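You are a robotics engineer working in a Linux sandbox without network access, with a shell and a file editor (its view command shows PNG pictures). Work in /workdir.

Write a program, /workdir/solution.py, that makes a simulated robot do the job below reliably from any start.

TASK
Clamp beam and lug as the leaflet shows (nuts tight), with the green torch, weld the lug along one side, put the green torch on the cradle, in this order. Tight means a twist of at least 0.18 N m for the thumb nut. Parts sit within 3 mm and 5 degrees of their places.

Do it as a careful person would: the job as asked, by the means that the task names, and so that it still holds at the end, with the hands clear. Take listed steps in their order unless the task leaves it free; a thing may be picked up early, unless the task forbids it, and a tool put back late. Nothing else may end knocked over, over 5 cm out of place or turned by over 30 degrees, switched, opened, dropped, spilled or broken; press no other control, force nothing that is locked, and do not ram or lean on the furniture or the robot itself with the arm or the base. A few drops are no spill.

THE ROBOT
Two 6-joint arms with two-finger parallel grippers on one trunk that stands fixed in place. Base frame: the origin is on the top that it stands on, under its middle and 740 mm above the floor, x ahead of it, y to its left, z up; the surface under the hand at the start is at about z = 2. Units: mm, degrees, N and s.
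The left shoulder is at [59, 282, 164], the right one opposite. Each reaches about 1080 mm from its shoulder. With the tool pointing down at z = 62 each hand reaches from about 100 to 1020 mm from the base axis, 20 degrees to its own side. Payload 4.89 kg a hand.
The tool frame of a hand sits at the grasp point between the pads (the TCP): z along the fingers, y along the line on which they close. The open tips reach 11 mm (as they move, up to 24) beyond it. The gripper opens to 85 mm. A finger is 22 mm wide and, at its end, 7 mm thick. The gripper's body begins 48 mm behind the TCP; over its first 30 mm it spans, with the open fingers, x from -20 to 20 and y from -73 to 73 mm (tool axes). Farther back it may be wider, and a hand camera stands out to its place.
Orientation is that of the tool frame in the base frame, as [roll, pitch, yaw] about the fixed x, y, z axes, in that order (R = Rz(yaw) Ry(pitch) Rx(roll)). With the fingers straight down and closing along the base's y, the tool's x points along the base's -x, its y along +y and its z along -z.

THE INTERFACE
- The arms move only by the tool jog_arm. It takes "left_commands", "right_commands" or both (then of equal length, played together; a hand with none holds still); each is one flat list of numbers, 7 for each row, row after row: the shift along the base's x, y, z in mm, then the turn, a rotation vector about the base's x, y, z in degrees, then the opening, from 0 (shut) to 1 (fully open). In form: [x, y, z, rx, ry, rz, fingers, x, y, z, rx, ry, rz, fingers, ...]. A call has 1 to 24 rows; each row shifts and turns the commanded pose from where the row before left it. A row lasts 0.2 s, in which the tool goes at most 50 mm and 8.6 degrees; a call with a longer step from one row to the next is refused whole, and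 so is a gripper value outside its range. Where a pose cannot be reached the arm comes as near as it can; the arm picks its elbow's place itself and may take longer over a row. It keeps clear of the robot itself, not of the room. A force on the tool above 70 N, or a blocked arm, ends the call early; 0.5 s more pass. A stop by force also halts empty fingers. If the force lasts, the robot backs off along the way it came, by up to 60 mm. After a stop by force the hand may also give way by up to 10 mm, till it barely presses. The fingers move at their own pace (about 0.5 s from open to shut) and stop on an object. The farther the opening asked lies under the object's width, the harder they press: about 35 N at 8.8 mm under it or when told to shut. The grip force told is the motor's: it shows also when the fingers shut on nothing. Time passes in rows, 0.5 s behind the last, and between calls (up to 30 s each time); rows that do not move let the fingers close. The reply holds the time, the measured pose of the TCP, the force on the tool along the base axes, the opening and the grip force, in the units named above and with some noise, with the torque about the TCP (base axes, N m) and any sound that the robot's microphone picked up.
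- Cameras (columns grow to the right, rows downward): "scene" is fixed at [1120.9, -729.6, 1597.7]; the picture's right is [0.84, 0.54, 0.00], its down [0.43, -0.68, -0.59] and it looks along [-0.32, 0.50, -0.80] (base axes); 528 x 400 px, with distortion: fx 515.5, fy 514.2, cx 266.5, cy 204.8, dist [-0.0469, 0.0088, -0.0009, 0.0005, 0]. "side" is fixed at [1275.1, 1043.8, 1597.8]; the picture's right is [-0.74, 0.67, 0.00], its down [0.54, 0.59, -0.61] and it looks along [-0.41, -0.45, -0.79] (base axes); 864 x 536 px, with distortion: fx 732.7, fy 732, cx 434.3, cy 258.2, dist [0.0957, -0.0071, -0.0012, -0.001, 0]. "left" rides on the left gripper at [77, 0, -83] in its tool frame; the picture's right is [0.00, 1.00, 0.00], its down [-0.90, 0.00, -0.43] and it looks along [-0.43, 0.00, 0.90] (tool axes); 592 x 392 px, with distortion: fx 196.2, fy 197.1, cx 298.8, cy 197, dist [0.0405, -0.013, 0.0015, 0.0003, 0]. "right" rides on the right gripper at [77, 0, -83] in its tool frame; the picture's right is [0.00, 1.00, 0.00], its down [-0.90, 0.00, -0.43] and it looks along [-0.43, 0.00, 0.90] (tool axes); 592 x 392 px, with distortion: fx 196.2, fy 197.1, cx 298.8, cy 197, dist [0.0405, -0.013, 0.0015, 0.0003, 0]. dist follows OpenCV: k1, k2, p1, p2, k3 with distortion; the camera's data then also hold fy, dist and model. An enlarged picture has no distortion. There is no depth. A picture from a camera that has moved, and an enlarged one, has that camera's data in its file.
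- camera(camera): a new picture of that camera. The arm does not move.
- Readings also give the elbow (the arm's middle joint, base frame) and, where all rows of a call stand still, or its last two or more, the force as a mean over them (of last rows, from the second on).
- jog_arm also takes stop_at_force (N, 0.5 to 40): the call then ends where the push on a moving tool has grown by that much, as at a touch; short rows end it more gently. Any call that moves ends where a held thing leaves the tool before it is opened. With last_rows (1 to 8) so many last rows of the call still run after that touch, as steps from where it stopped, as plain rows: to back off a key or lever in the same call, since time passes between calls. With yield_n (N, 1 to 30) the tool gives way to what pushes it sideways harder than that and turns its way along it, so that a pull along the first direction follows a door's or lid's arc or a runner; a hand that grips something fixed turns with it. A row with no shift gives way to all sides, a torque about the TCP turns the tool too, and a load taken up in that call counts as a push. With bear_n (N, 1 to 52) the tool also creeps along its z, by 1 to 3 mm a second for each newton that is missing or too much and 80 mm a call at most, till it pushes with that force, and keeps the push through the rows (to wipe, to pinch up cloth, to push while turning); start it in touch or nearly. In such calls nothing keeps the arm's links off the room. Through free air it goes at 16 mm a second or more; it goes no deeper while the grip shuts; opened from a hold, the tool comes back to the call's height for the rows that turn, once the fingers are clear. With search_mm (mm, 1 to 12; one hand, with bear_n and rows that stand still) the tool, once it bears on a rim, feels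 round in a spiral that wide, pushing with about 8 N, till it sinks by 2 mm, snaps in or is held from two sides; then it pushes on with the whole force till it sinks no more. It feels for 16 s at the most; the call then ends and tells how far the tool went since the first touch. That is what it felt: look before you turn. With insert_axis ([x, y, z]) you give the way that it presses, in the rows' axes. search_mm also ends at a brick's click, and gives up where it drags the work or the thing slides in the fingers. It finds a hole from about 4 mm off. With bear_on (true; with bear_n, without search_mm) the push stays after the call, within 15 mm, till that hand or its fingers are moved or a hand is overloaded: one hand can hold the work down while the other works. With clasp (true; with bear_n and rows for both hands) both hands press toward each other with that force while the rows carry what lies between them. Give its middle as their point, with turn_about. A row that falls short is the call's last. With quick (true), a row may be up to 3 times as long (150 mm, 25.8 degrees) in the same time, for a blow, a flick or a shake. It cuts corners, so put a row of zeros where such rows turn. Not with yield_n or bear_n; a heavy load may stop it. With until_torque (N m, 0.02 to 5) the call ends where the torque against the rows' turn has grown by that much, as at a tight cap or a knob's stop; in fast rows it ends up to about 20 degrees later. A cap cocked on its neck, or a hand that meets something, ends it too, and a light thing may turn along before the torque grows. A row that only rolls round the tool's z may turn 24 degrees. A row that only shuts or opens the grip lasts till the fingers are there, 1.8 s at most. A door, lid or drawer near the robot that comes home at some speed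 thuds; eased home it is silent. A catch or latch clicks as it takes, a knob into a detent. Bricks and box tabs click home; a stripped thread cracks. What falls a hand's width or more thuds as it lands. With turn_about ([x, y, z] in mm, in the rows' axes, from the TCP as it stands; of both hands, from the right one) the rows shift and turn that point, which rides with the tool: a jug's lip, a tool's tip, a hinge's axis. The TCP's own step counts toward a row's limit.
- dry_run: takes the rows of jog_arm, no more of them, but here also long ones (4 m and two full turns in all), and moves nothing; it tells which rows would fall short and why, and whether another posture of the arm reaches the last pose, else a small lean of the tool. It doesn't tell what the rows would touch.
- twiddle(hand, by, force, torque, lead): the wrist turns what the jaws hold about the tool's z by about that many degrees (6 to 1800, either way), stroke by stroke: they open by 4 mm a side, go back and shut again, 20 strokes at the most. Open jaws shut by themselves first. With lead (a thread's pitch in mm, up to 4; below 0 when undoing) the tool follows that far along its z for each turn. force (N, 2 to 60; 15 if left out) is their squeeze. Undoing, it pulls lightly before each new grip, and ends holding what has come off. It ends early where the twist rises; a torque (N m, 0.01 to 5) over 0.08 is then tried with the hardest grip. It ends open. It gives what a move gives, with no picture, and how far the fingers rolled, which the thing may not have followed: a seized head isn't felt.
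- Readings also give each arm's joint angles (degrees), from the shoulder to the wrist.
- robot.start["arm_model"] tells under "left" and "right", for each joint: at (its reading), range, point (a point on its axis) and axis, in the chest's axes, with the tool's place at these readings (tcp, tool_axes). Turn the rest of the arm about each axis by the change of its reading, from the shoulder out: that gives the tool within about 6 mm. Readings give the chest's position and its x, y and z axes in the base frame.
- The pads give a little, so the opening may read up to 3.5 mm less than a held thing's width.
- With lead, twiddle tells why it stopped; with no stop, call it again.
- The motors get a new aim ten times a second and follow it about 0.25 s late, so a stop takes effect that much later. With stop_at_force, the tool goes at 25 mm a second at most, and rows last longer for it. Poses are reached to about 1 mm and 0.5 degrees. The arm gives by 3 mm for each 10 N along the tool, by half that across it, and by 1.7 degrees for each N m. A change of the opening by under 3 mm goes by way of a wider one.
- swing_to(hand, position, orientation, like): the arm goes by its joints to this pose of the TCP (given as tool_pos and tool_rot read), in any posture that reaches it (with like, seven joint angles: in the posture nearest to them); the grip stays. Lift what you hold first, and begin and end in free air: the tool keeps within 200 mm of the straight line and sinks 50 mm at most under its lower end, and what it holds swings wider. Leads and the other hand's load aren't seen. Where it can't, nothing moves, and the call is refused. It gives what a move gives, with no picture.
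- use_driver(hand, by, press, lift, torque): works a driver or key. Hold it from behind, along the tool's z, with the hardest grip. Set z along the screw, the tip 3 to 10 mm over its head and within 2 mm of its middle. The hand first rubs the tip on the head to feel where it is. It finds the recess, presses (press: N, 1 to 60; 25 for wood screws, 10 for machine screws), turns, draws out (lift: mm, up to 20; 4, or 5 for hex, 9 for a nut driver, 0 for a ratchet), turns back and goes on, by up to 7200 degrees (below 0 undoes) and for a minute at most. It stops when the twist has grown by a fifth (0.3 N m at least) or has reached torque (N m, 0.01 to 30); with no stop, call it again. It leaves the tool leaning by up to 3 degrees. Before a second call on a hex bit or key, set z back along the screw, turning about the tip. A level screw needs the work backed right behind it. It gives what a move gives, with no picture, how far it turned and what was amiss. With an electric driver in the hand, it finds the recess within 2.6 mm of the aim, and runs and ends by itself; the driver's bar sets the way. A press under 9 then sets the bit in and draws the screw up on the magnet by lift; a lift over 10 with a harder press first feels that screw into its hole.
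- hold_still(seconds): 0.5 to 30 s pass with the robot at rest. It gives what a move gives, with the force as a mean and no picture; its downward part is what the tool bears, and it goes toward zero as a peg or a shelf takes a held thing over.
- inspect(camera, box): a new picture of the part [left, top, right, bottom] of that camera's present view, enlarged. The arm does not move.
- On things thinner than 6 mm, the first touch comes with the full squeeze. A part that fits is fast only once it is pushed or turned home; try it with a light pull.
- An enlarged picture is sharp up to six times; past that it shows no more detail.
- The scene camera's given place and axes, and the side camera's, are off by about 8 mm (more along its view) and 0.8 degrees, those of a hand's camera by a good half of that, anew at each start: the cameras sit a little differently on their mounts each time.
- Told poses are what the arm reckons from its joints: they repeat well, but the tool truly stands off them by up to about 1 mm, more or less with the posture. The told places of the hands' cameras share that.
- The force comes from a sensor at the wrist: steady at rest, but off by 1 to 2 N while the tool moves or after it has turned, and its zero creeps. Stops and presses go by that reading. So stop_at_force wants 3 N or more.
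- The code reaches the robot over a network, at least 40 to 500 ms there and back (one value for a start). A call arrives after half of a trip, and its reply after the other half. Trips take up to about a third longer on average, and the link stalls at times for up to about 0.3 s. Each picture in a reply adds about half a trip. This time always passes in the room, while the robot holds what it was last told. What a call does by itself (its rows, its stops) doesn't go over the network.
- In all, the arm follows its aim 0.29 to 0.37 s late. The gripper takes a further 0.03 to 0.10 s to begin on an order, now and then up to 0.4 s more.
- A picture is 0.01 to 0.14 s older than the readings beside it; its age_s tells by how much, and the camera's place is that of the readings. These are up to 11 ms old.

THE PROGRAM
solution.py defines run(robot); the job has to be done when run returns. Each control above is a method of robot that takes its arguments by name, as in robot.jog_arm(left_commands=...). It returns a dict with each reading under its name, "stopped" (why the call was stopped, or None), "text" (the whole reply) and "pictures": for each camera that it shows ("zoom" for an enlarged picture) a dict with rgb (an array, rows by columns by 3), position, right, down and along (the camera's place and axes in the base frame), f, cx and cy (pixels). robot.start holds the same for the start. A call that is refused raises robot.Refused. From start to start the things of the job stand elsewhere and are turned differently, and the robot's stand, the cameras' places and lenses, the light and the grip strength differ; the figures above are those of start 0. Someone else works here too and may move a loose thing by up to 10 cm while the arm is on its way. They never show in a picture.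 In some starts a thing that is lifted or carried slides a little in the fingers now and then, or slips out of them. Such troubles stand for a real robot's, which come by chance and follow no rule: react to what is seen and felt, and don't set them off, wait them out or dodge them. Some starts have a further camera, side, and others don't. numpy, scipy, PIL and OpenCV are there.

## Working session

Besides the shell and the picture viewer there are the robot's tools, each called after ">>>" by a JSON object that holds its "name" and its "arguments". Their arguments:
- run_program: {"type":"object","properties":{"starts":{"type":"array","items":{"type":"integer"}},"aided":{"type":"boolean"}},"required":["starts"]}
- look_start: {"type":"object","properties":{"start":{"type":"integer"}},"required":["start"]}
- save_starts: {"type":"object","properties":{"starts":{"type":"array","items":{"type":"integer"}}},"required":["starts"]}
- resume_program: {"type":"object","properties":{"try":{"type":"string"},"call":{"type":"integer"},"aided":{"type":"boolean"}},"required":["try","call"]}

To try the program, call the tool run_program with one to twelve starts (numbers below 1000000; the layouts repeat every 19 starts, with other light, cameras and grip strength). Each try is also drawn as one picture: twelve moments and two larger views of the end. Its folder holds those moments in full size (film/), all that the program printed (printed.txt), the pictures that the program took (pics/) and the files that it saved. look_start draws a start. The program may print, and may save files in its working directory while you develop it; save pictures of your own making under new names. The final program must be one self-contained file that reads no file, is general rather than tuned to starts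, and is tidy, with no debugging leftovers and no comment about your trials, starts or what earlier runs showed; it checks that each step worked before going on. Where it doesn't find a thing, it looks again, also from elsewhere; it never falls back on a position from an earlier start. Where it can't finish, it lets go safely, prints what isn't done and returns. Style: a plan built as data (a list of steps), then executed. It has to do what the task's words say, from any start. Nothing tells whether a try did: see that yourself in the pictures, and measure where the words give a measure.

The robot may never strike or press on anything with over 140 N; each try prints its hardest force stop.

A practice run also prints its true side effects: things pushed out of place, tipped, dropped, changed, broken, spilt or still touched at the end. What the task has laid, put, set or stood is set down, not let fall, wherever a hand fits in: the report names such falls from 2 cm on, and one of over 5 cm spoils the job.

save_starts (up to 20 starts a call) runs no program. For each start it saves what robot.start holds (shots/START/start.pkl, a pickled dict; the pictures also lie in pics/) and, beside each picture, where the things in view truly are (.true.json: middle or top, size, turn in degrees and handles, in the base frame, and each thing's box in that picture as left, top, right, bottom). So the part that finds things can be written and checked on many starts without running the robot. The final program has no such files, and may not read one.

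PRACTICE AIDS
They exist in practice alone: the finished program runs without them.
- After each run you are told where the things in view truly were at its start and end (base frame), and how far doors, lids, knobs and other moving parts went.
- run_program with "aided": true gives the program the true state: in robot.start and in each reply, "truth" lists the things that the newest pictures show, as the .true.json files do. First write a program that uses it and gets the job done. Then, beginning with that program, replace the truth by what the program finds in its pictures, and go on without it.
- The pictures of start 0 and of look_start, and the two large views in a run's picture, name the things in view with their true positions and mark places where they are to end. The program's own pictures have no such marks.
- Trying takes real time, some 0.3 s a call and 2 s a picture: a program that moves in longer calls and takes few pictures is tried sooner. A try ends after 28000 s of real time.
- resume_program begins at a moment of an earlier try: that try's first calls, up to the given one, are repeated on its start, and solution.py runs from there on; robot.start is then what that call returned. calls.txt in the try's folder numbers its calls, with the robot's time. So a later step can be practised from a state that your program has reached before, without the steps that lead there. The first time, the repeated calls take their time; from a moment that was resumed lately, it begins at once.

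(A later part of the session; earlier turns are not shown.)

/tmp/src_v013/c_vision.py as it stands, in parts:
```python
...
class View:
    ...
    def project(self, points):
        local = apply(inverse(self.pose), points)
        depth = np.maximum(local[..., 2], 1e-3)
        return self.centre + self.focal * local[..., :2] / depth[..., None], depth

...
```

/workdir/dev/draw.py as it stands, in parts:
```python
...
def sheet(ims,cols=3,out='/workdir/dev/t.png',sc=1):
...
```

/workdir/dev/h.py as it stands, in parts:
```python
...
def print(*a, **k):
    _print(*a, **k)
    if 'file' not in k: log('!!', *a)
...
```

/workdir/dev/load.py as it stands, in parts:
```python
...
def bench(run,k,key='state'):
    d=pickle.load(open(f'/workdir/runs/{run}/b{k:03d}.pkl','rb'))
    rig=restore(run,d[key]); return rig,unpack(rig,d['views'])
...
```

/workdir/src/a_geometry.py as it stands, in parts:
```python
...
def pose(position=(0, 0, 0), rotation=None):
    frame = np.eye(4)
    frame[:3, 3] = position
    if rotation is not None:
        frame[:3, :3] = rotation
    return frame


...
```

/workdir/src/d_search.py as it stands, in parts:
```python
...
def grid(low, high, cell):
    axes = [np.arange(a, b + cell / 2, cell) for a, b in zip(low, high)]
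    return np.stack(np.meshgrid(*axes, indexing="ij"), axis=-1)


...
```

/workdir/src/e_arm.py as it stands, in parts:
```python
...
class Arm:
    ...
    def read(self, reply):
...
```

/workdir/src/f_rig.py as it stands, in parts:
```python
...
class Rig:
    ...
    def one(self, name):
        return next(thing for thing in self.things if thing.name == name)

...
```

>>> {"name": "run_program", "arguments": {"starts": [4,53,54,55,56,38,40,45,46,48,49,50]}}

```text
start 4: the program ran to its end; ended at 1059 s after 480 calls; force stops 0; side effects: none; picture: runs/014_start4/film.png
truly, at the start (base frame, mm): beam shoe middle [659.0, -260.0, 61.0], turned 174.0 degrees; forked strap middle [374.0, -47.0, 24.0], turned -72.0 degrees; beam shoe middle [671.0, -70.0, 60.0], turned -74.0 degrees; forked strap middle [396.0, -198.0, 24.0], turned -148.0 degrees; narrow beam middle [686.0, 89.0, 40.0], turned 97.0 degrees; lifting lug middle [390.0, 410.0, 49.0], turned 90.0 degrees; thumb nut middle [693.0, 439.0, 9.0], turned 23.0 degrees; thumb nut middle [648.0, 283.0, 9.0], turned -74.0 degrees; green torch middle [553.0, 482.0, 63.0], turned 115.0 degrees; cradle top [553.0, 482.0, 69.0], turned 115.0 degrees; weld card middle [191.0, 230.0, 84.0], turned 90.0 degrees; leaflet middle [184.0, -143.0, 133.0], turned 91.0 degrees; green torch trigger middle [551.0, 502.0, 85.0], slid to -0.0 (shut 0.0, open 5.0); bench welder switch middle [296.0, 682.0, 188.0], turned to 90.0 degrees (shut 0.0, open 90.0)
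truly, at the end (base frame, mm): beam shoe middle [490.0, 256.0, 89.0], turned 89.0 degrees; forked strap middle [490.0, 229.0, 151.0], turned 89.0 degrees; beam shoe middle [490.0, 44.0, 89.0], turned -90.0 degrees; forked strap middle [490.0, 71.0, 151.0], turned -90.0 degrees; narrow beam middle [490.0, 150.0, 92.0], turned 90.0 degrees; lifting lug middle [490.0, 150.0, 173.0], turned -90.0 degrees; thumb nut middle [490.0, 30.0, 149.0], turned 47.0 degrees; thumb nut middle [490.0, 270.0, 149.0], turned -21.0 degrees; green torch middle [553.0, 483.0, 63.0], turned 115.0 degrees; cradle top [553.0, 482.0, 69.0], turned 115.0 degrees; leaflet middle [184.0, -143.0, 133.0], turned 91.0 degrees; weld card middle [199.0, 235.0, 84.0], turned 89.0 degrees
truly, parts that move: green torch trigger slides from 0 (shut) to 5 (open) mm: -0 at the start, -0 to 5 on the way, -0 at the end; bench welder switch turns from 0 (shut) to 90 (open) degrees: 90 at the start, 90 to 90 on the way, 90 at the end

start 53: the program ran to its end; ended at 1063 s after 610 calls; force stops 0; side effects: none; picture: runs/014_start53/film.png
truly, at the start (base frame, mm): beam shoe middle [615.0, -190.0, 59.0], turned 131.0 degrees; forked strap middle [535.0, -44.0, 47.0], turned 90.0 degrees; beam shoe middle [640.0, 121.0, 30.0], turned -73.0 degrees; forked strap middle [387.0, -138.0, 17.0], turned 134.0 degrees; narrow beam middle [673.0, 266.0, 40.0], turned 102.0 degrees; lifting lug middle [390.0, 510.0, 49.0], turned 90.0 degrees; thumb nut middle [690.0, 457.0, 9.0], turned 83.0 degrees; thumb nut middle [584.0, 476.0, 9.0], turned 85.0 degrees; green torch middle [553.0, 582.0, 63.0], turned 115.0 degrees; cradle top [553.0, 582.0, 69.0], turned 115.0 degrees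; leaflet middle [191.0, -100.0, 133.0], turned 91.0 degrees; green torch trigger middle [551.0, 602.0, 85.0], slid to -0.0 (shut 0.0, open 5.0)
truly, at the end (base frame, mm): beam shoe middle [490.0, 144.0, 89.0], turned -90.0 degrees; forked strap middle [490.0, 329.0, 151.0], turned 90.0 degrees; beam shoe middle [490.0, 356.0, 89.0], turned 89.0 degrees; forked strap middle [490.0, 171.0, 151.0], turned -90.0 degrees; narrow beam middle [490.0, 250.0, 92.0], turned 90.0 degrees; lifting lug middle [490.0, 251.0, 173.0], turned -90.0 degrees; thumb nut middle [490.0, 130.0, 149.0], turned 131.0 degrees; thumb nut middle [490.0, 370.0, 149.0], turned 154.0 degrees; green torch middle [553.0, 581.0, 63.0], turned 115.0 degrees; cradle top [553.0, 582.0, 69.0], turned 115.0 degrees; weld card middle [198.0, 333.0, 84.0], turned 90.0 degrees; leaflet middle [191.0, -100.0, 133.0], turned 91.0 degrees
truly, parts that move: green torch trigger slides from 0 (shut) to 5 (open) mm: -0 at the start, -0 to 5 on the way, -0 at the end; bench welder switch turns from 0 (shut) to 90 (open) degrees: 90 at the start, 90 to 90 on the way, 90 at the end

start 54: the program ran to its end; ended at 946 s after 486 calls; force stops 0; side effects: none; picture: runs/014_start54/film.png
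truly, at the start (base frame, mm): beam shoe middle [678.0, -107.0, 59.0], turned 170.0 degrees; forked strap middle [370.0, -31.0, 24.0], turned 42.0 degrees; beam shoe middle [641.0, -176.0, 44.0], turned 66.0 degrees; forked strap middle [353.0, 181.0, 24.0], turned -116.0 degrees; narrow beam middle [684.0, 160.0, 40.0], turned 103.0 degrees; lifting lug middle [390.0, 510.0, 49.0], turned 90.0 degrees; thumb nut middle [653.0, 463.0, 9.0], turned 138.0 degrees; thumb nut middle [638.0, 381.0, 9.0], turned 12.0 degrees; green torch middle [553.0, 582.0, 63.0], turned 115.0 degrees; cradle top [553.0, 582.0, 69.0], turned 115.0 degrees; leaflet middle [190.0, -93.0, 133.0], turned 90.0 degrees; green torch trigger middle [551.0, 602.0, 85.0], slid to -0.0 (shut 0.0, open 5.0)
truly, at the end (base frame, mm): beam shoe middle [490.0, 144.0, 89.0], turned -91.0 degrees; forked strap middle [490.0, 329.0, 151.0], turned 90.0 degrees; beam shoe middle [490.0, 356.0, 89.0], turned 90.0 degrees; forked strap middle [490.0, 170.0, 151.0], turned -91.0 degrees; narrow beam middle [490.0, 250.0, 92.0], turned 90.0 degrees; lifting lug middle [490.0, 249.0, 173.0], turned -90.0 degrees; thumb nut middle [490.0, 370.0, 149.0], turned -162.0 degrees; thumb nut middle [489.0, 130.0, 149.0], turned 63.0 degrees; green torch middle [554.0, 582.0, 63.0], turned 115.0 degrees; cradle top [553.0, 582.0, 69.0], turned 115.0 degrees; weld card middle [200.0, 335.0, 84.0], turned 90.0 degrees; leaflet middle [190.0, -93.0, 133.0], turned 90.0 degrees
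truly, parts that move: green torch trigger slides from 0 (shut) to 5 (open) mm: -0 at the start, -0 to 5 on the way, -0 at the end; bench welder switch turns from 0 (shut) to 90 (open) degrees: 90 at the start, 90 to 90 on the way, 90 at the end

start 55: the program ran to its end; ended at 723 s after 450 calls; force stops 0; side effects: none; picture: runs/014_start55/film.png
truly, at the start (base frame, mm): beam shoe middle [723.0, -21.0, 30.0], turned 178.0 degrees; forked strap middle [693.0, -148.0, 24.0], turned -104.0 degrees; beam shoe middle [610.0, -84.0, 61.0], turned 90.0 degrees; forked strap middle [389.0, -153.0, 24.0], turned 69.0 degrees; narrow beam middle [684.0, 197.0, 40.0], turned 110.0 degrees; lifting lug middle [390.0, 460.0, 49.0], turned 90.0 degrees; thumb nut middle [659.0, 354.0, 9.0], turned 34.0 degrees; thumb nut middle [462.0, 500.0, 9.0], turned 179.0 degrees; green torch middle [553.0, 532.0, 63.0], turned 115.0 degrees; cradle top [553.0, 532.0, 69.0], turned 115.0 degrees; green torch trigger middle [551.0, 552.0, 85.0], slid to -0.0 (shut 0.0, open 5.0); leaflet middle [189.0, -130.0, 133.0], turned 96.0 degrees
truly, at the end (base frame, mm): beam shoe middle [490.0, 306.0, 89.0], turned 90.0 degrees; forked strap middle [490.0, 279.0, 151.0], turned 90.0 degrees; beam shoe middle [490.0, 94.0, 89.0], turned -91.0 degrees; forked strap middle [490.0, 121.0, 151.0], turned -91.0 degrees; narrow beam middle [490.0, 200.0, 92.0], turned 90.0 degrees; lifting lug middle [390.0, 460.0, 49.0], turned 90.0 degrees; thumb nut middle [490.0, 80.0, 149.0], turned 64.0 degrees; thumb nut middle [462.0, 500.0, 9.0], turned 179.0 degrees; green torch middle [553.0, 532.0, 63.0], turned 115.0 degrees; cradle top [553.0, 532.0, 69.0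], turned 115.0 degrees; leaflet middle [189.0, -130.0, 133.0], turned 96.0 degrees; weld card middle [207.0, 282.0, 84.0], turned 88.0 degrees
truly, parts that move: green torch trigger slides from 0 (shut) to 5 (open) mm: -0 at the start, -0 to -0 on the way, -0 at the end; bench welder switch turns from 0 (shut) to 90 (open) degrees: 90 at the start, 90 to 90 on the way, 90 at the end
screw the second nut tight: no hand can take the nut as it lies
screw the second nut tight: no hand can take the nut as it lies
screw the second nut tight: no hand can take the nut as it lies
screw the second nut tight: no hand can take the nut as it lies
screw the second nut tight: no hand can take the nut as it lies
Not done: screw the second nut tight; set the lug into the forks; weld the lug along one side; put the torch on its cradle; leave the card and the leaflet where they stood

start 56: the program ran to its end; ended at 879 s after 476 calls; force stops 0; side effects: none; picture: runs/014_start56/film.png
truly, at the start (base frame, mm): beam shoe middle [696.0, -166.0, 59.0], turned -146.0 degrees; forked strap middle [535.0, -44.0, 47.0], turned 90.0 degrees; beam shoe middle [691.0, -93.0, 55.0], turned -97.0 degrees; forked strap middle [368.0, -36.0, 24.0], turned -39.0 degrees; narrow beam middle [645.0, 125.0, 40.0], turned 83.0 degrees; lifting lug middle [390.0, 510.0, 49.0], turned 90.0 degrees; thumb nut middle [596.0, 508.0, 9.0], turned -114.0 degrees; thumb nut middle [660.0, 417.0, 9.0], turned 177.0 degrees; green torch middle [553.0, 582.0, 63.0], turned 115.0 degrees; cradle top [553.0, 582.0, 69.0], turned 115.0 degrees; leaflet middle [173.0, -60.0, 133.0], turned 90.0 degrees; green torch trigger middle [551.0, 602.0, 85.0], slid to -0.0 (shut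 0.0, open 5.0)
truly, at the end (base frame, mm): beam shoe middle [490.0, 356.0, 89.0], turned 91.0 degrees; forked strap middle [491.0, 329.0, 151.0], turned 91.0 degrees; beam shoe middle [490.0, 144.0, 89.0], turned -90.0 degrees; forked strap middle [490.0, 171.0, 151.0], turned -90.0 degrees; narrow beam middle [490.0, 250.0, 92.0], turned 90.0 degrees; lifting lug middle [491.0, 250.0, 173.0], turned -90.0 degrees; thumb nut middle [490.0, 370.0, 149.0], turned -60.0 degrees; thumb nut middle [490.0, 130.0, 149.0], turned -137.0 degrees; green torch middle [554.0, 583.0, 63.0], turned 115.0 degrees; cradle top [553.0, 582.0, 69.0], turned 115.0 degrees; weld card middle [200.0, 333.0, 84.0], turned 90.0 degrees; leaflet middle [173.0, -60.0, 133.0], turned 90.0 degrees
truly, parts that move: green torch trigger slides from 0 (shut) to 5 (open) mm: -0 at the start, -0 to 5 on the way, -0 at the end; bench welder switch turns from 0 (shut) to 90 (open) degrees: 90 at the start, 90 to 90 on the way, 90 at the end

start 38: the program ran to its end; ended at 1029 s after 593 calls; force stops 0; side effects: none; picture: runs/014_start38/film.png
truly, at the start (base frame, mm): beam shoe middle [377.0, 31.0, 30.0], turned -69.0 degrees; forked strap middle [589.0, -181.0, 30.0], turned 104.0 degrees; beam shoe middle [649.0, 154.0, 30.0], turned -83.0 degrees; forked strap middle [667.0, -41.0, 30.0], turned 172.0 degrees; narrow beam middle [673.0, 254.0, 40.0], turned 107.0 degrees; lifting lug middle [390.0, 510.0, 49.0], turned 90.0 degrees; thumb nut middle [655.0, 498.0, 9.0], turned -53.0 degrees; thumb nut middle [572.0, 469.0, 9.0], turned 76.0 degrees; green torch middle [553.0, 582.0, 63.0], turned 115.0 degrees; cradle top [553.0, 582.0, 69.0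], turned 115.0 degrees; weld card middle [191.0, 330.0, 84.0], turned 90.0 degrees; leaflet middle [214.0, -113.0, 133.0], turned 87.0 degrees
truly, at the end (base frame, mm): beam shoe middle [490.0, 356.0, 89.0], turned 90.0 degrees; forked strap middle [490.0, 329.0, 151.0], turned 90.0 degrees; beam shoe middle [490.0, 144.0, 89.0], turned -91.0 degrees; forked strap middle [490.0, 171.0, 151.0], turned -91.0 degrees; narrow beam middle [490.0, 250.0, 92.0], turned 90.0 degrees; lifting lug middle [490.0, 250.0, 173.0], turned -90.0 degrees; thumb nut middle [490.0, 130.0, 149.0], turned -5.0 degrees; thumb nut middle [490.0, 370.0, 149.0], turned 84.0 degrees; green torch middle [553.0, 581.0, 63.0], turned 115.0 degrees; cradle top [553.0, 582.0, 69.0], turned 115.0 degrees; leaflet middle [214.0, -113.0, 133.0], turned 87.0 degrees; weld card middle [198.0, 334.0, 84.0], turned 90.0 degrees
truly, parts that move: green torch trigger slides from 0 (shut) to 5 (open) mm: -0 at the start, -0 to 5 on the way, -0 at the end; bench welder switch turns from 0 (shut) to 90 (open) degrees: 90 at the start, 90 to 90 on the way, 90 at the end

start 40: the program ran to its end; ended at 1265 s after 593 calls; force stops 0; side effects: none; picture: runs/014_start40/film.png
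truly, at the start (base frame, mm): beam shoe middle [619.0, -331.0, 30.0], turned -148.0 degrees; forked strap middle [365.0, 12.0, 24.0], turned -88.0 degrees; beam shoe middle [409.0, -149.0, 59.0], turned 39.0 degrees; forked strap middle [652.0, -63.0, 24.0], turned -12.0 degrees; narrow beam middle [632.0, 192.0, 40.0], turned 90.0 degrees; lifting lug middle [390.0, 410.0, 49.0], turned 90.0 degrees; thumb nut middle [711.0, 336.0, 9.0], turned 136.0 degrees; thumb nut middle [650.0, 351.0, 9.0], turned -50.0 degrees; green torch middle [553.0, 482.0, 63.0], turned 115.0 degrees; cradle top [553.0, 482.0, 69.0], turned 115.0 degrees; weld card middle [191.0, 230.0, 84.0], turned 90.0 degrees; leaflet middle [187.0, -142.0, 133.0], turned 90.0 degrees; green torch trigger middle [551.0, 502.0, 85.0], slid to -0.0 (shut 0.0, open 5.0); bench welder switch middle [296.0, 682.0, 188.0], turned to 90.0 degrees (shut 0.0, open 90.0)
truly, at the end (base frame, mm): beam shoe middle [490.0, 256.0, 89.0], turned 90.0 degrees; forked strap middle [491.0, 229.0, 151.0], turned 90.0 degrees; beam shoe middle [490.0, 44.0, 89.0], turned -90.0 degrees; forked strap middle [489.0, 72.0, 151.0], turned -90.0 degrees; narrow beam middle [490.0, 150.0, 92.0], turned 90.0 degrees; lifting lug middle [490.0, 150.0, 173.0], turned -90.0 degrees; thumb nut middle [490.0, 30.0, 149.0], turned 172.0 degrees; thumb nut middle [490.0, 270.0, 149.0], turned 6.0 degrees; green torch middle [553.0, 482.0, 63.0], turned 115.0 degrees; cradle top [553.0, 482.0, 69.0], turned 115.0 degrees; leaflet middle [187.0, -142.0, 133.0], turned 90.0 degrees; weld card middle [199.0, 235.0, 84.0], turned 89.0 degrees
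truly, parts that move: green torch trigger slides from 0 (shut) to 5 (open) mm: -0 at the start, -0 to 5 on the way, -0 at the end; bench welder switch turns from 0 (shut) to 90 (open) degrees: 90 at the start, 90 to 90 on the way, 90 at the end
set the lug into the forks: the lug slipped out of the fingers

start 45: the program ran to its end; ended at 1016 s after 622 calls; force stops 0; side effects: none; picture: runs/014_start45/film.png
truly, at the start (base frame, mm): beam shoe middle [397.0, -168.0, 30.0], turned -76.0 degrees; forked strap middle [356.0, 257.0, 24.0], turned -88.0 degrees; beam shoe middle [610.0, -84.0, 61.0], turned 90.0 degrees; forked strap middle [470.0, -94.0, 47.0], turned 90.0 degrees; narrow beam middle [663.0, 68.0, 40.0], turned 86.0 degrees; lifting lug middle [390.0, 460.0, 49.0], turned 90.0 degrees; thumb nut middle [460.0, 479.0, 9.0], turned 17.0 degrees; thumb nut middle [642.0, 347.0, 9.0], turned 116.0 degrees; green torch middle [553.0, 532.0, 63.0], turned 115.0 degrees; cradle top [553.0, 532.0, 69.0], turned 115.0 degrees; weld card middle [191.0, 280.0, 84.0], turned 90.0 degrees; leaflet middle [180.0, -118.0, 133.0], turned 92.0 degrees
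truly, at the end (base frame, mm): beam shoe middle [490.0, 306.0, 89.0], turned 90.0 degrees; forked strap middle [490.0, 121.0, 151.0], turned -90.0 degrees; beam shoe middle [490.0, 94.0, 89.0], turned -90.0 degrees; forked strap middle [490.0, 279.0, 151.0], turned 90.0 degrees; narrow beam middle [489.0, 200.0, 92.0], turned 90.0 degrees; lifting lug middle [489.0, 200.0, 173.0], turned -90.0 degrees; thumb nut middle [490.0, 320.0, 149.0], turned 147.0 degrees; thumb nut middle [490.0, 80.0, 149.0], turned 161.0 degrees; green torch middle [553.0, 532.0, 63.0], turned 115.0 degrees; cradle top [553.0, 532.0, 69.0], turned 115.0 degrees; weld card middle [200.0, 281.0, 84.0], turned 90.0 degrees; leaflet middle [180.0, -118.0, 133.0], turned 92.0 degrees
truly, parts that move: bench welder switch turns from 0 (shut) to 90 (open) degrees: 90 at the start, 90 to 90 on the way, 90 at the end; green torch trigger slides from 0 (shut) to 5 (open) mm: -0 at the start, -0 to 5 on the way, -0 at the end

start 46: the program ran to its end; ended at 534 s after 348 calls; force stops 0; side effects: none; picture: runs/014_start46/film.png
truly, at the start (base frame, mm): beam shoe middle [683.0, -189.0, 30.0], turned 75.0 degrees; forked strap middle [564.0, -200.0, 23.0], turned -126.0 degrees; beam shoe middle [628.0, 98.0, 30.0], turned -83.0 degrees; forked strap middle [302.0, 342.0, 24.0], turned -23.0 degrees; narrow beam middle [660.0, 259.0, 40.0], turned 103.0 degrees; lifting lug middle [390.0, 510.0, 49.0], turned 90.0 degrees; thumb nut middle [677.0, 416.0, 9.0], turned 48.0 degrees; thumb nut middle [701.0, 526.0, 9.0], turned -162.0 degrees; green torch middle [553.0, 582.0, 63.0], turned 115.0 degrees; cradle top [553.0, 582.0, 69.0], turned 115.0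 degrees; leaflet middle [215.0, -102.0, 133.0], turned 91.0 degrees; green torch trigger middle [551.0, 602.0, 85.0], slid to -0.0 (shut 0.0, open 5.0); weld card middle [191.0, 330.0, 84.0], turned 90.0 degrees
truly, at the end (base frame, mm): beam shoe middle [490.0, 356.0, 89.0], turned 90.0 degrees; forked strap middle [564.0, -200.0, 23.0], turned -126.0 degrees; beam shoe middle [490.0, 144.0, 89.0], turned -90.0 degrees; forked strap middle [302.0, 342.0, 24.0], turned -23.0 degrees; narrow beam middle [490.0, 250.0, 92.0], turned 90.0 degrees; lifting lug middle [390.0, 510.0, 49.0], turned 90.0 degrees; thumb nut middle [677.0, 416.0, 9.0], turned 48.0 degrees; thumb nut middle [701.0, 526.0, 9.0], turned -162.0 degrees; green torch middle [553.0, 582.0, 63.0], turned 115.0 degrees; cradle top [553.0, 582.0, 69.0], turned 115.0 degrees; leaflet middle [215.0, -102.0, 133.0], turned 91.0 degrees; weld card middle [201.0, 330.0, 84.0], turned 93.0 degrees
truly, parts that move: green torch trigger slides from 0 (shut) to 5 (open) mm: -0 at the start, -0 to -0 on the way, -0 at the end
put the first strap on its stud: the fingers met something on their way to the strap
put the first strap on its stud: the fingers met something on their way to the strap
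put the first strap on its stud: the fingers met something on their way to the strap
put the first strap on its stud: the fingers met something on their way to the strap
put the first strap on its stud: the fingers met something on their way to the strap
Not done: put the first strap on its stud; put the second strap on its stud; screw the first nut tight; screw the second nut tight; set the lug into the forks; weld the lug along one side; put the torch on its cradle; leave the card and the leaflet where they stood

start 48: the program ran to its end; ended at 977 s after 534 calls; force stops 0; side effects: none; picture: runs/014_start48/film.png
truly, at the start (base frame, mm): beam shoe middle [693.0, -154.0, 30.0], turned -91.0 degrees; forked strap middle [351.0, 118.0, 24.0], turned -101.0 degrees; beam shoe middle [610.0, -34.0, 61.0], turned 90.0 degrees; forked strap middle [380.0, -101.0, 24.0], turned -114.0 degrees; narrow beam middle [673.0, 171.0, 40.0], turned 125.0 degrees; lifting lug middle [390.0, 510.0, 49.0], turned 90.0 degrees; thumb nut middle [474.0, 474.0, 9.0], turned 139.0 degrees; thumb nut middle [443.0, 624.0, 9.0], turned -73.0 degrees; green torch middle [553.0, 582.0, 63.0], turned 115.0 degrees; cradle top [553.0, 582.0, 69.0], turned 115.0 degrees; green torch trigger middle [551.0, 602.0, 85.0], slid to -0.0 (shut 0.0, open 5.0); leaflet middle [184.0, -66.0, 133.0], turned 90.0 degrees
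truly, at the end (base frame, mm): beam shoe middle [490.0, 356.0, 89.0], turned 90.0 degrees; forked strap middle [490.0, 171.0, 151.0], turned -90.0 degrees; beam shoe middle [490.0, 144.0, 89.0], turned -90.0 degrees; forked strap middle [490.0, 328.0, 151.0], turned 90.0 degrees; narrow beam middle [489.0, 250.0, 92.0], turned 90.0 degrees; lifting lug middle [490.0, 250.0, 173.0], turned -90.0 degrees; thumb nut middle [490.0, 130.0, 149.0], turned 168.0 degrees; thumb nut middle [490.0, 370.0, 149.0], turned -53.0 degrees; green torch middle [553.0, 582.0, 63.0], turned 115.0 degrees; cradle top [553.0, 582.0, 69.0], turned 115.0 degrees; weld card middle [198.0, 343.0, 84.0], turned 90.0 degrees; leaflet middle [184.0, -66.0, 133.0], turned 90.0 degrees
truly, parts that move: green torch trigger slides from 0 (shut) to 5 (open) mm: -0 at the start, -0 to 5 on the way, -0 at the end; bench welder switch turns from 0 (shut) to 90 (open) degrees: 90 at the start, 90 to 90 on the way, 90 at the end
lay the beam into the shoes: the beam slipped out of the fingers

start 49: the program ran to its end; ended at 1304 s after 683 calls; force stops 0; side effects: none; picture: runs/014_start49/film.png
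truly, at the start (base frame, mm): beam shoe middle [575.0, -301.0, 59.0], turned 132.0 degrees; forked strap middle [685.0, -240.0, 24.0], turned 89.0 degrees; beam shoe middle [610.0, -134.0, 61.0], turned 90.0 degrees; forked strap middle [413.0, -164.0, 29.0], turned 89.0 degrees; narrow beam middle [671.0, 19.0, 40.0], turned 96.0 degrees; lifting lug middle [390.0, 410.0, 49.0], turned 90.0 degrees; thumb nut middle [650.0, 172.0, 9.0], turned 24.0 degrees; thumb nut middle [608.0, 376.0, 9.0], turned 38.0 degrees; green torch middle [553.0, 483.0, 63.0], turned 115.0 degrees; cradle top [553.0, 483.0, 69.0], turned 115.0 degrees; weld card middle [191.0, 230.0, 84.0], turned 90.0 degrees; leaflet middle [274.0, -161.0, 133.0], turned 94.0 degrees; green torch trigger middle [551.0, 502.0, 85.0], slid to -0.0 (shut 0.0, open 5.0)
truly, at the end (base frame, mm): beam shoe middle [490.0, 256.0, 89.0], turned 89.0 degrees; forked strap middle [490.0, 229.0, 151.0], turned 90.0 degrees; beam shoe middle [490.0, 44.0, 89.0], turned -91.0 degrees; forked strap middle [490.0, 72.0, 151.0], turned -90.0 degrees; narrow beam middle [490.0, 150.0, 92.0], turned 90.0 degrees; lifting lug middle [490.0, 150.0, 173.0], turned -90.0 degrees; thumb nut middle [490.0, 270.0, 149.0], turned 104.0 degrees; thumb nut middle [489.0, 30.0, 149.0], turned 84.0 degrees; green torch middle [553.0, 483.0, 63.0], turned 115.0 degrees; cradle top [553.0, 483.0, 69.0], turned 115.0 degrees; leaflet middle [274.0, -161.0, 133.0], turned 94.0 degrees; weld card middle [199.0, 233.0, 84.0], turned 90.0 degrees
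truly, parts that move: green torch trigger slides from 0 (shut) to 5 (open) mm: -0 at the start, -0 to 5 on the way, -0 at the end; bench welder switch turns from 0 (shut) to 90 (open) degrees: 90 at the start, 90 to 90 on the way, 90 at the end
stand the first shoe in its ringed holes: the shoe is not where it was
stand the first shoe in its ringed holes: the shoe cannot be made out in the fingers
screw the first nut tight: the nut slipped out of the fingers
weld the lug along one side: a place is out of the left arm's reach

start 50: the program ran to its end; ended at 1078 s after 601 calls; force stops 0; side effects: none; picture: runs/014_start50/film.png
truly, at the start (base frame, mm): beam shoe middle [600.0, -355.0, 30.0], turned 83.0 degrees; forked strap middle [377.0, -90.0, 24.0], turned -134.0 degrees; beam shoe middle [636.0, -48.0, 30.0], turned 44.0 degrees; forked strap middle [383.0, -202.0, 24.0], turned -76.0 degrees; narrow beam middle [647.0, 173.0, 40.0], turned -80.0 degrees; lifting lug middle [390.0, 410.0, 49.0], turned 90.0 degrees; thumb nut middle [702.0, 350.0, 9.0], turned 10.0 degrees; thumb nut middle [642.0, 352.0, 9.0], turned -123.0 degrees; green torch middle [553.0, 482.0, 63.0], turned 115.0 degrees; cradle top [553.0, 482.0, 69.0], turned 115.0 degrees; weld card middle [191.0, 230.0, 84.0], turned 90.0 degrees; leaflet middle [217.0, -201.0, 133.0], turned 90.0 degrees; bench welder switch middle [296.0, 682.0, 188.0], turned to 90.0 degrees (shut 0.0, open 90.0)
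truly, at the end (base frame, mm): beam shoe middle [490.0, 256.0, 89.0], turned 90.0 degrees; forked strap middle [490.0, 229.0, 151.0], turned 90.0 degrees; beam shoe middle [490.0, 44.0, 89.0], turned -90.0 degrees; forked strap middle [490.0, 71.0, 151.0], turned -90.0 degrees; narrow beam middle [489.0, 151.0, 92.0], turned -90.0 degrees; lifting lug middle [490.0, 150.0, 173.0], turned -90.0 degrees; thumb nut middle [490.0, 270.0, 149.0], turned 64.0 degrees; thumb nut middle [490.0, 30.0, 149.0], turned -93.0 degrees; green torch middle [553.0, 481.0, 63.0], turned 115.0 degrees; cradle top [553.0, 482.0, 69.0], turned 115.0 degrees; leaflet middle [217.0, -201.0, 133.0], turned 90.0 degrees; weld card middle [199.0, 236.0, 84.0], turned 89.0 degrees
truly, parts that move: bench welder switch turns from 0 (shut) to 90 (open) degrees: 90 at the start, 90 to 90 on the way, 90 at the end; green torch trigger slides from 0 (shut) to 5 (open) mm: -0 at the start, -0 to 5 on the way, -0 at the end
```

```bash
cd /workdir; cat dev/lg.sh; grep -n 'STEP\|PLAN\|!!' runs/014_start46/log.txt | cut -c1-200; n=$(grep -n 'STEP 4' runs/014_start46/log.txt | cut -d: -f1); sed -n "$n,+22p" runs/014_start46/log.txt | cut -c1-260
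```

```text
# lg.sh run from to
sed -E 's/(left|right) joints allow[^]]*\]//g' /workdir/runs/$1/log.txt | sed -n "/$2/,/$3/p" | cut -c1-${4:-190}
1:STEP 0 look the bench over (call 0, 0s)
31:STEP 1 stand the first shoe in its ringed holes (call 26, 199s)
33: PLAN shoe [628.  98.  30.] left w10 STOP to [523.3 182.8  77.8] h-164.4 t90.0 cost 7.3 (0.0 0.2) lean 0 0 2s
57: PLAN shoe [490. 149.  72.] left w30  to [490.  149.6  42. ] h90.0 t0.0 cost 2.3 (1.1 1.1) lean 45 45 3s
79:STEP 2 stand the second shoe in its ringed holes (call 114, 364s)
83: PLAN shoe [ 683. -190.   30.] left w68 STOP to [523.3 216.4  77.8] h-164.4 t90.0 cost 7.0 (0.1 0.0) lean 0 0 1s
107: PLAN shoe [490. 249.  72.] right w30  to [490.1 349.6  42. ] h-90.0 t0.0 cost 2.5 (1.2 1.2) lean 45 45 1s
133:STEP 3 lay the beam into the shoes (call 209, 558s)
136: PLAN beam [660. 259.  40.] left w46  to [490.1 249.6  52. ] h-90.0 t0.0 cost 0.3 (0.1 0.2) lean 0 0 0s
159:STEP 4 put the first strap on its stud (call 255, 632s)
162: PLAN strap [302. 342.  24.] right w41  to [490.  129.6 132. ] h90.0 t0.0 cost 0.8 (0.6 0.2) lean 10 0 2s
169:!! put the first strap on its stud: the fingers met something on their way to the strap
176: PLAN strap [302. 342.  24.] right w41  to [490.  129.6 132. ] h90.0 t0.0 cost 1.2 (0.8 0.4) lean 10 0 1s
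182:!! put the first strap on its stud: the fingers met something on their way to the strap
189: PLAN strap [302. 342.  24.] left w41  to [490.  129.6 132. ] h90.0 t0.0 cost 1.5 (0.1 0.5) lean 15 25 1s
195:!! put the first strap on its stud: the fingers met something on their way to the strap
201: PLAN strap [302. 342.  24.] right w41  to [490.  129.6 132. ] h90.0 t0.0 cost 1.6 (0.2 0.7) lean 15 25 1s
207:!! put the first strap on its stud: the fingers met something on their way to the strap
213: PLAN strap [302. 342.  24.] right w41  to [490.  129.6 132. ] h90.0 t0.0 cost 3.7 (3.5 0.2) lean 10 0 2s
220:!! put the first strap on its stud: the fingers met something on their way to the strap
221:!! Not done: put the first strap on its stud; put the second strap on its stud; screw the first nut tight; screw the second nut tight; set the lug into the forks; weld the lug along one side; put 
222:STEP 99 take the hands away (call 344, 790s)
STEP 4 put the first strap on its stud (call 255, 632s)
  256 379.2s park/travel l [318.6 276.7 449.2] e[-0.2 -0.1 0.7] F[-3.2 -1.6 1.2] T[0.22 -0.36 0.0] o64.4 g0.0
 B33 leaflet 0.68/1252 beam 0.73/1380 shoe 0.72/1809 shoe 0.70/1183 strap 0.62/1641 strap 0.69/1400 nut 0.82/396 nut 0.78/402 lug 0.69/657 torch 0.62/2004 card 0.80/972
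 PLAN strap [302. 342.  24.] right w41  to [490.  129.6 132. ] h90.0 t0.0 cost 0.8 (0.6 0.2) lean 10 0 2s
  263 384.0s take/set_fingers r [319.1 -277.2 448.1] e[0.3 -0.2 -0.5] F[5.8 3.7 -4.4] T[-0.67 0.75 -0.01] o59.6 g0.0
  264 389.4s take/travel r [400.5 43.2 197.7] e[0.1 -0.6 0.1] F[9.2 5.9 -9.2] T[-1.42 1.48 -0.06] o59.6 g0.2
  265 393.0s take/travel r [328.4 329.6 98.4] e[0.2 -0.3 0.3] F[12.3 7.8 -12.0] T[-1.46 1.49 -0.05] o59.6 g0.1
 M34 strap True [342.3 325.1  12.2] h157.1 t9.8 moved [ 0.36  0.07 -0.22] [-0.45  0.08 -0.27] sc 0.83/350 ri 0.90/300 si 0.84/205
  270 396.6s take/move r [328.3 330.2 98.0] e[-0.4 -0.6 0.1] F[12.3 8.5 -11.7] T[-1.6 1.5 -0.07] o59.6 g0.1
  271 401.4s take/feel_to r [339.0 326.1 36.7] e[-0.6 -0.1 7.8] F[-0.1 -1.2 2.4] T[0.08 -0.07 -0.03] o59.6 g0.2 stopped in row 20 (right hand): the force on the tool changed by as much as was asked; the commanded pose now lies on the row's line, as far along a
!! put the first strap on its stud: the fingers met something on their way to the strap
  272 402.4s free_hands/set_fingers r [338.6 326.3 36.8] e[-0.4 0.2 0.1] F[0.1 -1.0 2.7] T[0.06 -0.05 -0.04] o59.6 g0.3
  273 404.8s free_hands/withdraw r [328.0 329.9 97.2] e[-0.3 -0.3 -0.8] F[0.4 -0.1 -0.5] T[0.0 0.05 -0.02] o59.6 g0.0
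  274 411.3s park/travel r [398.9 -25.2 235.5] e[-0.4 -0.9 -1.1] F[-2.3 -1.3 0.5] T[0.23 -0.34 0.02] o59.6 g0.0
  275 415.3s park/travel r [318.4 -276.9 447.5] e[-0.4 0.2 -0.9] F[-5.6 -4.5 7.7] T[0.8 -0.6 -0.04] o59.6 g0.1
 find strap True 6 views [342.3 325.3  12. ] h156.9 t9.7 0.64/1633 0s
 B35 leaflet 0.69/1252 beam 0.74/1389 shoe 0.73/1809 shoe 0.71/1183 strap 0.68/1399 nut 0.82/398 nut 0.79/402 lug 0.70/657 torch 0.62/2004 card 0.80/972 strap 0.64/1633
 PLAN strap [302. 342.  24.] right w41  to [490.  129.6 132. ] h90.0 t0.0 cost 1.2 (0.8 0.4) lean 10 0 1s
  282 419.6s take/set_fingers r [318.5 -277.2 447.4] e[-0.2 -0.1 -0.9] F[-5.8 -4.4 7.6] T[0.78 -0.63 -0.04] o59.6 g0.1
  283 425.8s take/travel r [327.6 329.4 97.0] e[-0.8 -0.5 -0.8] F[-7.3 -5.2 9.1] T[1.01 -0.84 -0.02] o59.6 g0.1
 M36 strap True [342.4 325.   12.3] h157.1 t9.8 moved [ 0.18 -0.35  0.29] [-0.86  0.16 -0.03] sc 0.83/345 ri 0.89/237 si 0.85/201
  288 429.3s take/move r [328.5 330.4 97.4] e[-0.3 -0.5 -0.6] F[-7.8 -5.5 9.5] T[1.06 -0.9 0.0] o59.6 g0.0
  289 434.1s take/feel_to r [338.3 326.2 36.4] e[-1.5 0.1 7.3] F[-0.1 -1.0 2.2] T[0.04 -0.08 0.0] o60.0 g0.0 stopped in row 20 (right hand): the force on the tool changed by as much as was asked; the commanded pose now lies on the row's line, as far along as t
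```

```bash
cd /workdir && grep -n 'STEP\|PLAN\|!!\|find \(shoe\|nut\|torch\)' runs/014_start49/log.txt | cut -c1-200
```

```text
1:STEP 0 look the bench over (call 0, 0s)
22: find shoe True 13 views [ 578.9 -303.6   12.6] h-48.0 t2.6 0.67/2234 4s
23: find shoe True 13 views [ 610.7 -140.5   14.3] h-90.1 t0.3 0.75/2581 4s
26: find nut True 13 views [650.9 171.3  -0. ] h-14.6 t0.0 0.92/673 1s
27: find nut True 13 views [608.  375.7  -0. ] h5.6 t0.0 0.81/598 1s
29: find torch True 13 views [525.4 469.4  85.1] h-154.9 t0.1 0.63/3390 0s
31:STEP 1 stand the first shoe in its ringed holes (call 26, 183s)
33: PLAN shoe [ 575. -301.   60.] right w30  to [490.2  49.8  42. ] h90.0 t0.0 cost 0.1 (0.0 0.0) lean 3 0 1s
37:!! stand the first shoe in its ringed holes: the shoe is not where it was
39: find shoe True 6 views [ 619.7 -393.2   36.4] h44.6 t90.0 0.69/1598 4s
41: PLAN shoe [ 611. -135.   61.] left w30  to [490.2  49.8  42. ] h90.0 t0.0 cost 0.2 (0.0 0.1) lean 0 0 2s
51:!! stand the first shoe in its ringed holes: the shoe cannot be made out in the fingers
60: find shoe True 6 views [ 611.5 -140.    14.3] h-90.5 t0.4 0.74/1749 3s
62: PLAN shoe [ 611. -134.   61.] left w30  to [490.2  49.8  42. ] h90.0 t0.0 cost 0.2 (0.0 0.1) lean 0 0 1s
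84:STEP 2 stand the second shoe in its ringed holes (call 117, 394s)
87: PLAN shoe [ 577. -373.   30.] left w30  to [490.1 249.8  42. ] h-90.0 t0.0 cost 4.1 (0.7 3.3) lean 35 55 1s
109:STEP 3 lay the beam into the shoes (call 160, 484s)
112: PLAN beam [672.  19.  40.] left w46  to [490.1 149.8  52. ] h-90.0 t0.0 cost 0.2 (0.0 0.2) lean 0 0 0s
135:STEP 4 put the first strap on its stud (call 206, 571s)
138: PLAN strap [ 686. -240.   24.] right w22 STOP to [289.3 180.5  12.2] h-45.0 t9.6 cost 5.4 (0.1 0.1) lean 9 10 3s
162: PLAN strap [320. 149.  24.] left w41  to [490.  269.8 132. ] h-90.0 t0.0 cost 0.4 (0.0 0.3) lean 0 10 3s
183:STEP 5 put the second strap on its stud (call 295, 741s)
186: PLAN strap [ 413. -165.   29.] left w37 STOP to [691.   95.7  12.2] h-135.0 t9.6 cost 6.0 (0.1 0.5) lean 13 31 2s
209: PLAN strap [661.  65.  24.] left w41  to [490.2  29.8 132. ] h90.0 t0.0 cost 0.7 (0.5 0.2) lean 10 0 1s
231:STEP 6 screw the first nut tight (call 384, 894s)
234: PLAN nut [608. 376.   8.] left w29  to [490.2  29.8 147. ] h-30.0 t0.0 cost 0.5 (0.5 0.0) lean 0 0 1s
242:!! screw the first nut tight: the nut slipped out of the fingers
245: find nut True 6 views [608.6 373.1  -0. ] h9.4 t0.0 0.89/225 1s
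247: PLAN nut [609. 373.   8.] left w29  to [490.2  29.8 147. ] h-30.0 t0.0 cost 0.5 (0.5 0.0) lean 0 0 1s
273:STEP 7 screw the second nut tight (call 443, 1113s)
276: PLAN nut [651. 171.   8.] left w29  to [490.  269.8 147. ] h-10.0 t0.0 cost 0.5 (0.5 0.0) lean 0 0 1s
299:STEP 8 set the lug into the forks (call 483, 1292s)
302: PLAN lug [390. 410.  49.] left w6  to [490.1 149.8 132. ] h-90.0 t0.0 cost 0.8 (0.2 0.6) lean 15 15 0s
325:STEP 9 weld the lug along one side (call 528, 1395s)
358:!! weld the lug along one side: a place is out of the left arm's reach
376: find torch True 6 views [525.1 469.1  84.3] h-154.6 t0.1 0.67/1368 0s
391:STEP 10 put the torch on its cradle (call 637, 1691s)
406:STEP 11 leave the card and the leaflet where they stood (call 663, 1738s)
418:STEP 99 take the hands away (call 683, 1772s)
```

```bash
cd /workdir && cat dev/m.py; grep -n 'feel_to\| M' runs/014_start46/log.txt | tail -n 10 | cut -c1-200; python dev/m.py 014_start46 34 38
```

```text
"""m.py run k [k ...]: draws measurements"""
exec(open('/workdir/dev/load.py').read())
ims=[]
for k in sys.argv[2:]:
    rig,views,t,d=moment(sys.argv[1],int(k)); t.pose=d['after']
    for v,p in zip(views,d['poses']):
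        v.pose=p; ims.append(crop(v,[t,*[f for f in rig.fitted if f is not t]],rig.things,t.middle,t.solid.radius+5,250,k))
sheet(ims,4)
166: M34 strap True [342.3 325.1  12.2] h157.1 t9.8 moved [ 0.36  0.07 -0.22] [-0.45  0.08 -0.27] sc 0.83/350 ri 0.90/300 si 0.84/205
168:  271 401.4s take/feel_to r [339.0 326.1 36.7] e[-0.6 -0.1 7.8] F[-0.1 -1.2 2.4] T[0.08 -0.07 -0.03] o59.6 g0.2 stopped in row 20 (right hand): the force on the tool changed by as much as was aske
179: M36 strap True [342.4 325.   12.3] h157.1 t9.8 moved [ 0.18 -0.35  0.29] [-0.86  0.16 -0.03] sc 0.83/345 ri 0.89/237 si 0.85/201
181:  289 434.1s take/feel_to r [338.3 326.2 36.4] e[-1.5 0.1 7.3] F[-0.1 -1.0 2.2] T[0.04 -0.08 0.0] o60.0 g0.0 stopped in row 20 (right hand): the force on the tool changed by as much as was asked; 
192: M38 strap True [342.4 325.1  12.2] h157.1 t9.7 moved [ 0.09 -0.26  0.13] [-0.75  0.25 -0.  ] sc 0.86/371 ri 0.88/222 le 0.91/258 si 0.86/217
194:  308 464.5s take/feel_to l [349.3 322.8 42.3] e[3.1 -0.6 9.8] F[-0.7 -1.0 2.0] T[0.05 -0.01 0.0] o59.2 g0.1 stopped in row 19 (left hand): the force on the tool changed by as much as was asked; t
204: M40 strap True [342.4 325.1  12.2] h157.1 t9.8 moved [ 0.19 -0.61  0.39] [-0.77  0.14 -0.06] sc 0.83/371 ri 0.91/258 le 0.83/291 si 0.87/214
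206:  326 488.9s take/feel_to r [348.7 323.6 41.4] e[2.5 0.1 8.9] F[-1.5 -0.2 2.4] T[0.07 -0.01 0.04] o60.0 g0.2 stopped in row 20 (right hand): the force on the tool changed by as much as was asked; 
217: M42 strap True [342.3 325.2  12.1] h157.1 t9.8 moved [ 0.07 -0.44  0.28] [-0.78  0.17 -0.03] sc 0.83/347 ri 0.88/300 si 0.85/200
219:  344 519.5s take/feel_to r [338.1 326.1 36.5] e[-1.5 -0.2 7.7] F[-1.9 -0.3 2.6] T[0.1 0.04 0.06] o60.0 g0.4 stopped in row 20 (right hand): the force on the tool changed by as much as was asked; 
```

View /workdir/dev/t.png

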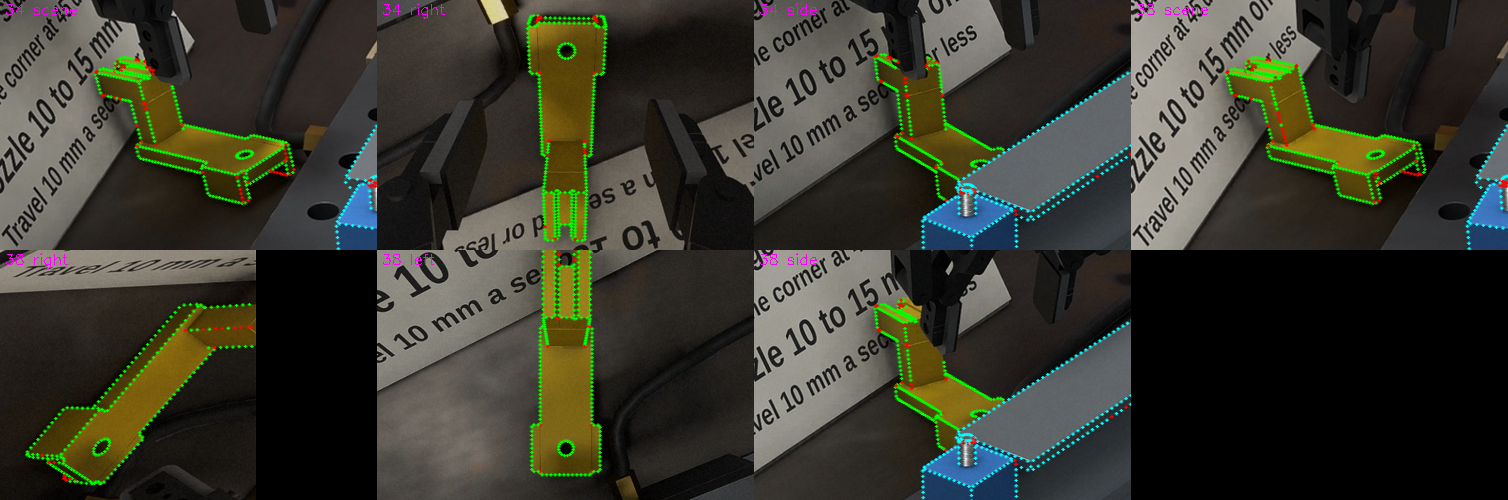

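```bash
cd /workdir && cat > /tmp/t1.py <<'E'
exec(open('/workdir/dev/load.py').read())
ims=[]
for run in ('014_start46','014_start55','014_start49'):
    rig,views=bench(run,1,'end')
    p=rig.one('plate').pose[:3,3]; print(run,p,rig.one('welder').middle if any(t.name=='welder' for t in rig.things) else None)
    for z in (14,):
        g=grid([100,p[1]-20,z],[500,p[1]+580,z],0.7)[:,:,0]
        for k in (0,6 if len(views)==13 else 4,):
            v=views[k]
            im=cv2.remap(v.rgb[...,::-1].copy(),np.float32(v.project(g)[0]),None,cv2.INTER_LINEAR)
            im=np.uint8(255*(im/255.)**0.6)
            for x in range(100,500,50): cv2.putText(im,str(x),(0,int((x-100)/0.7)+4),0,0.4,(0,255,0),1)
            for y in range(0,580,50): cv2.putText(im,'|'+str(y),(int((y+20)/0.7)-2,10),0,0.4,(0,255,0),1)
            ims.append(im)
sheet(ims,2,sc=0.9)
E
python /tmp/t1.py
```

```text
014_start46 [490.08 249.61  -0.  ] [125.71 825.46 147.  ]
014_start55 [490.2  200.05  -0.  ] [120.38 772.75 147.  ]
014_start49 [490.12 149.77   0.  ] [178.62 780.35 147.  ]
```

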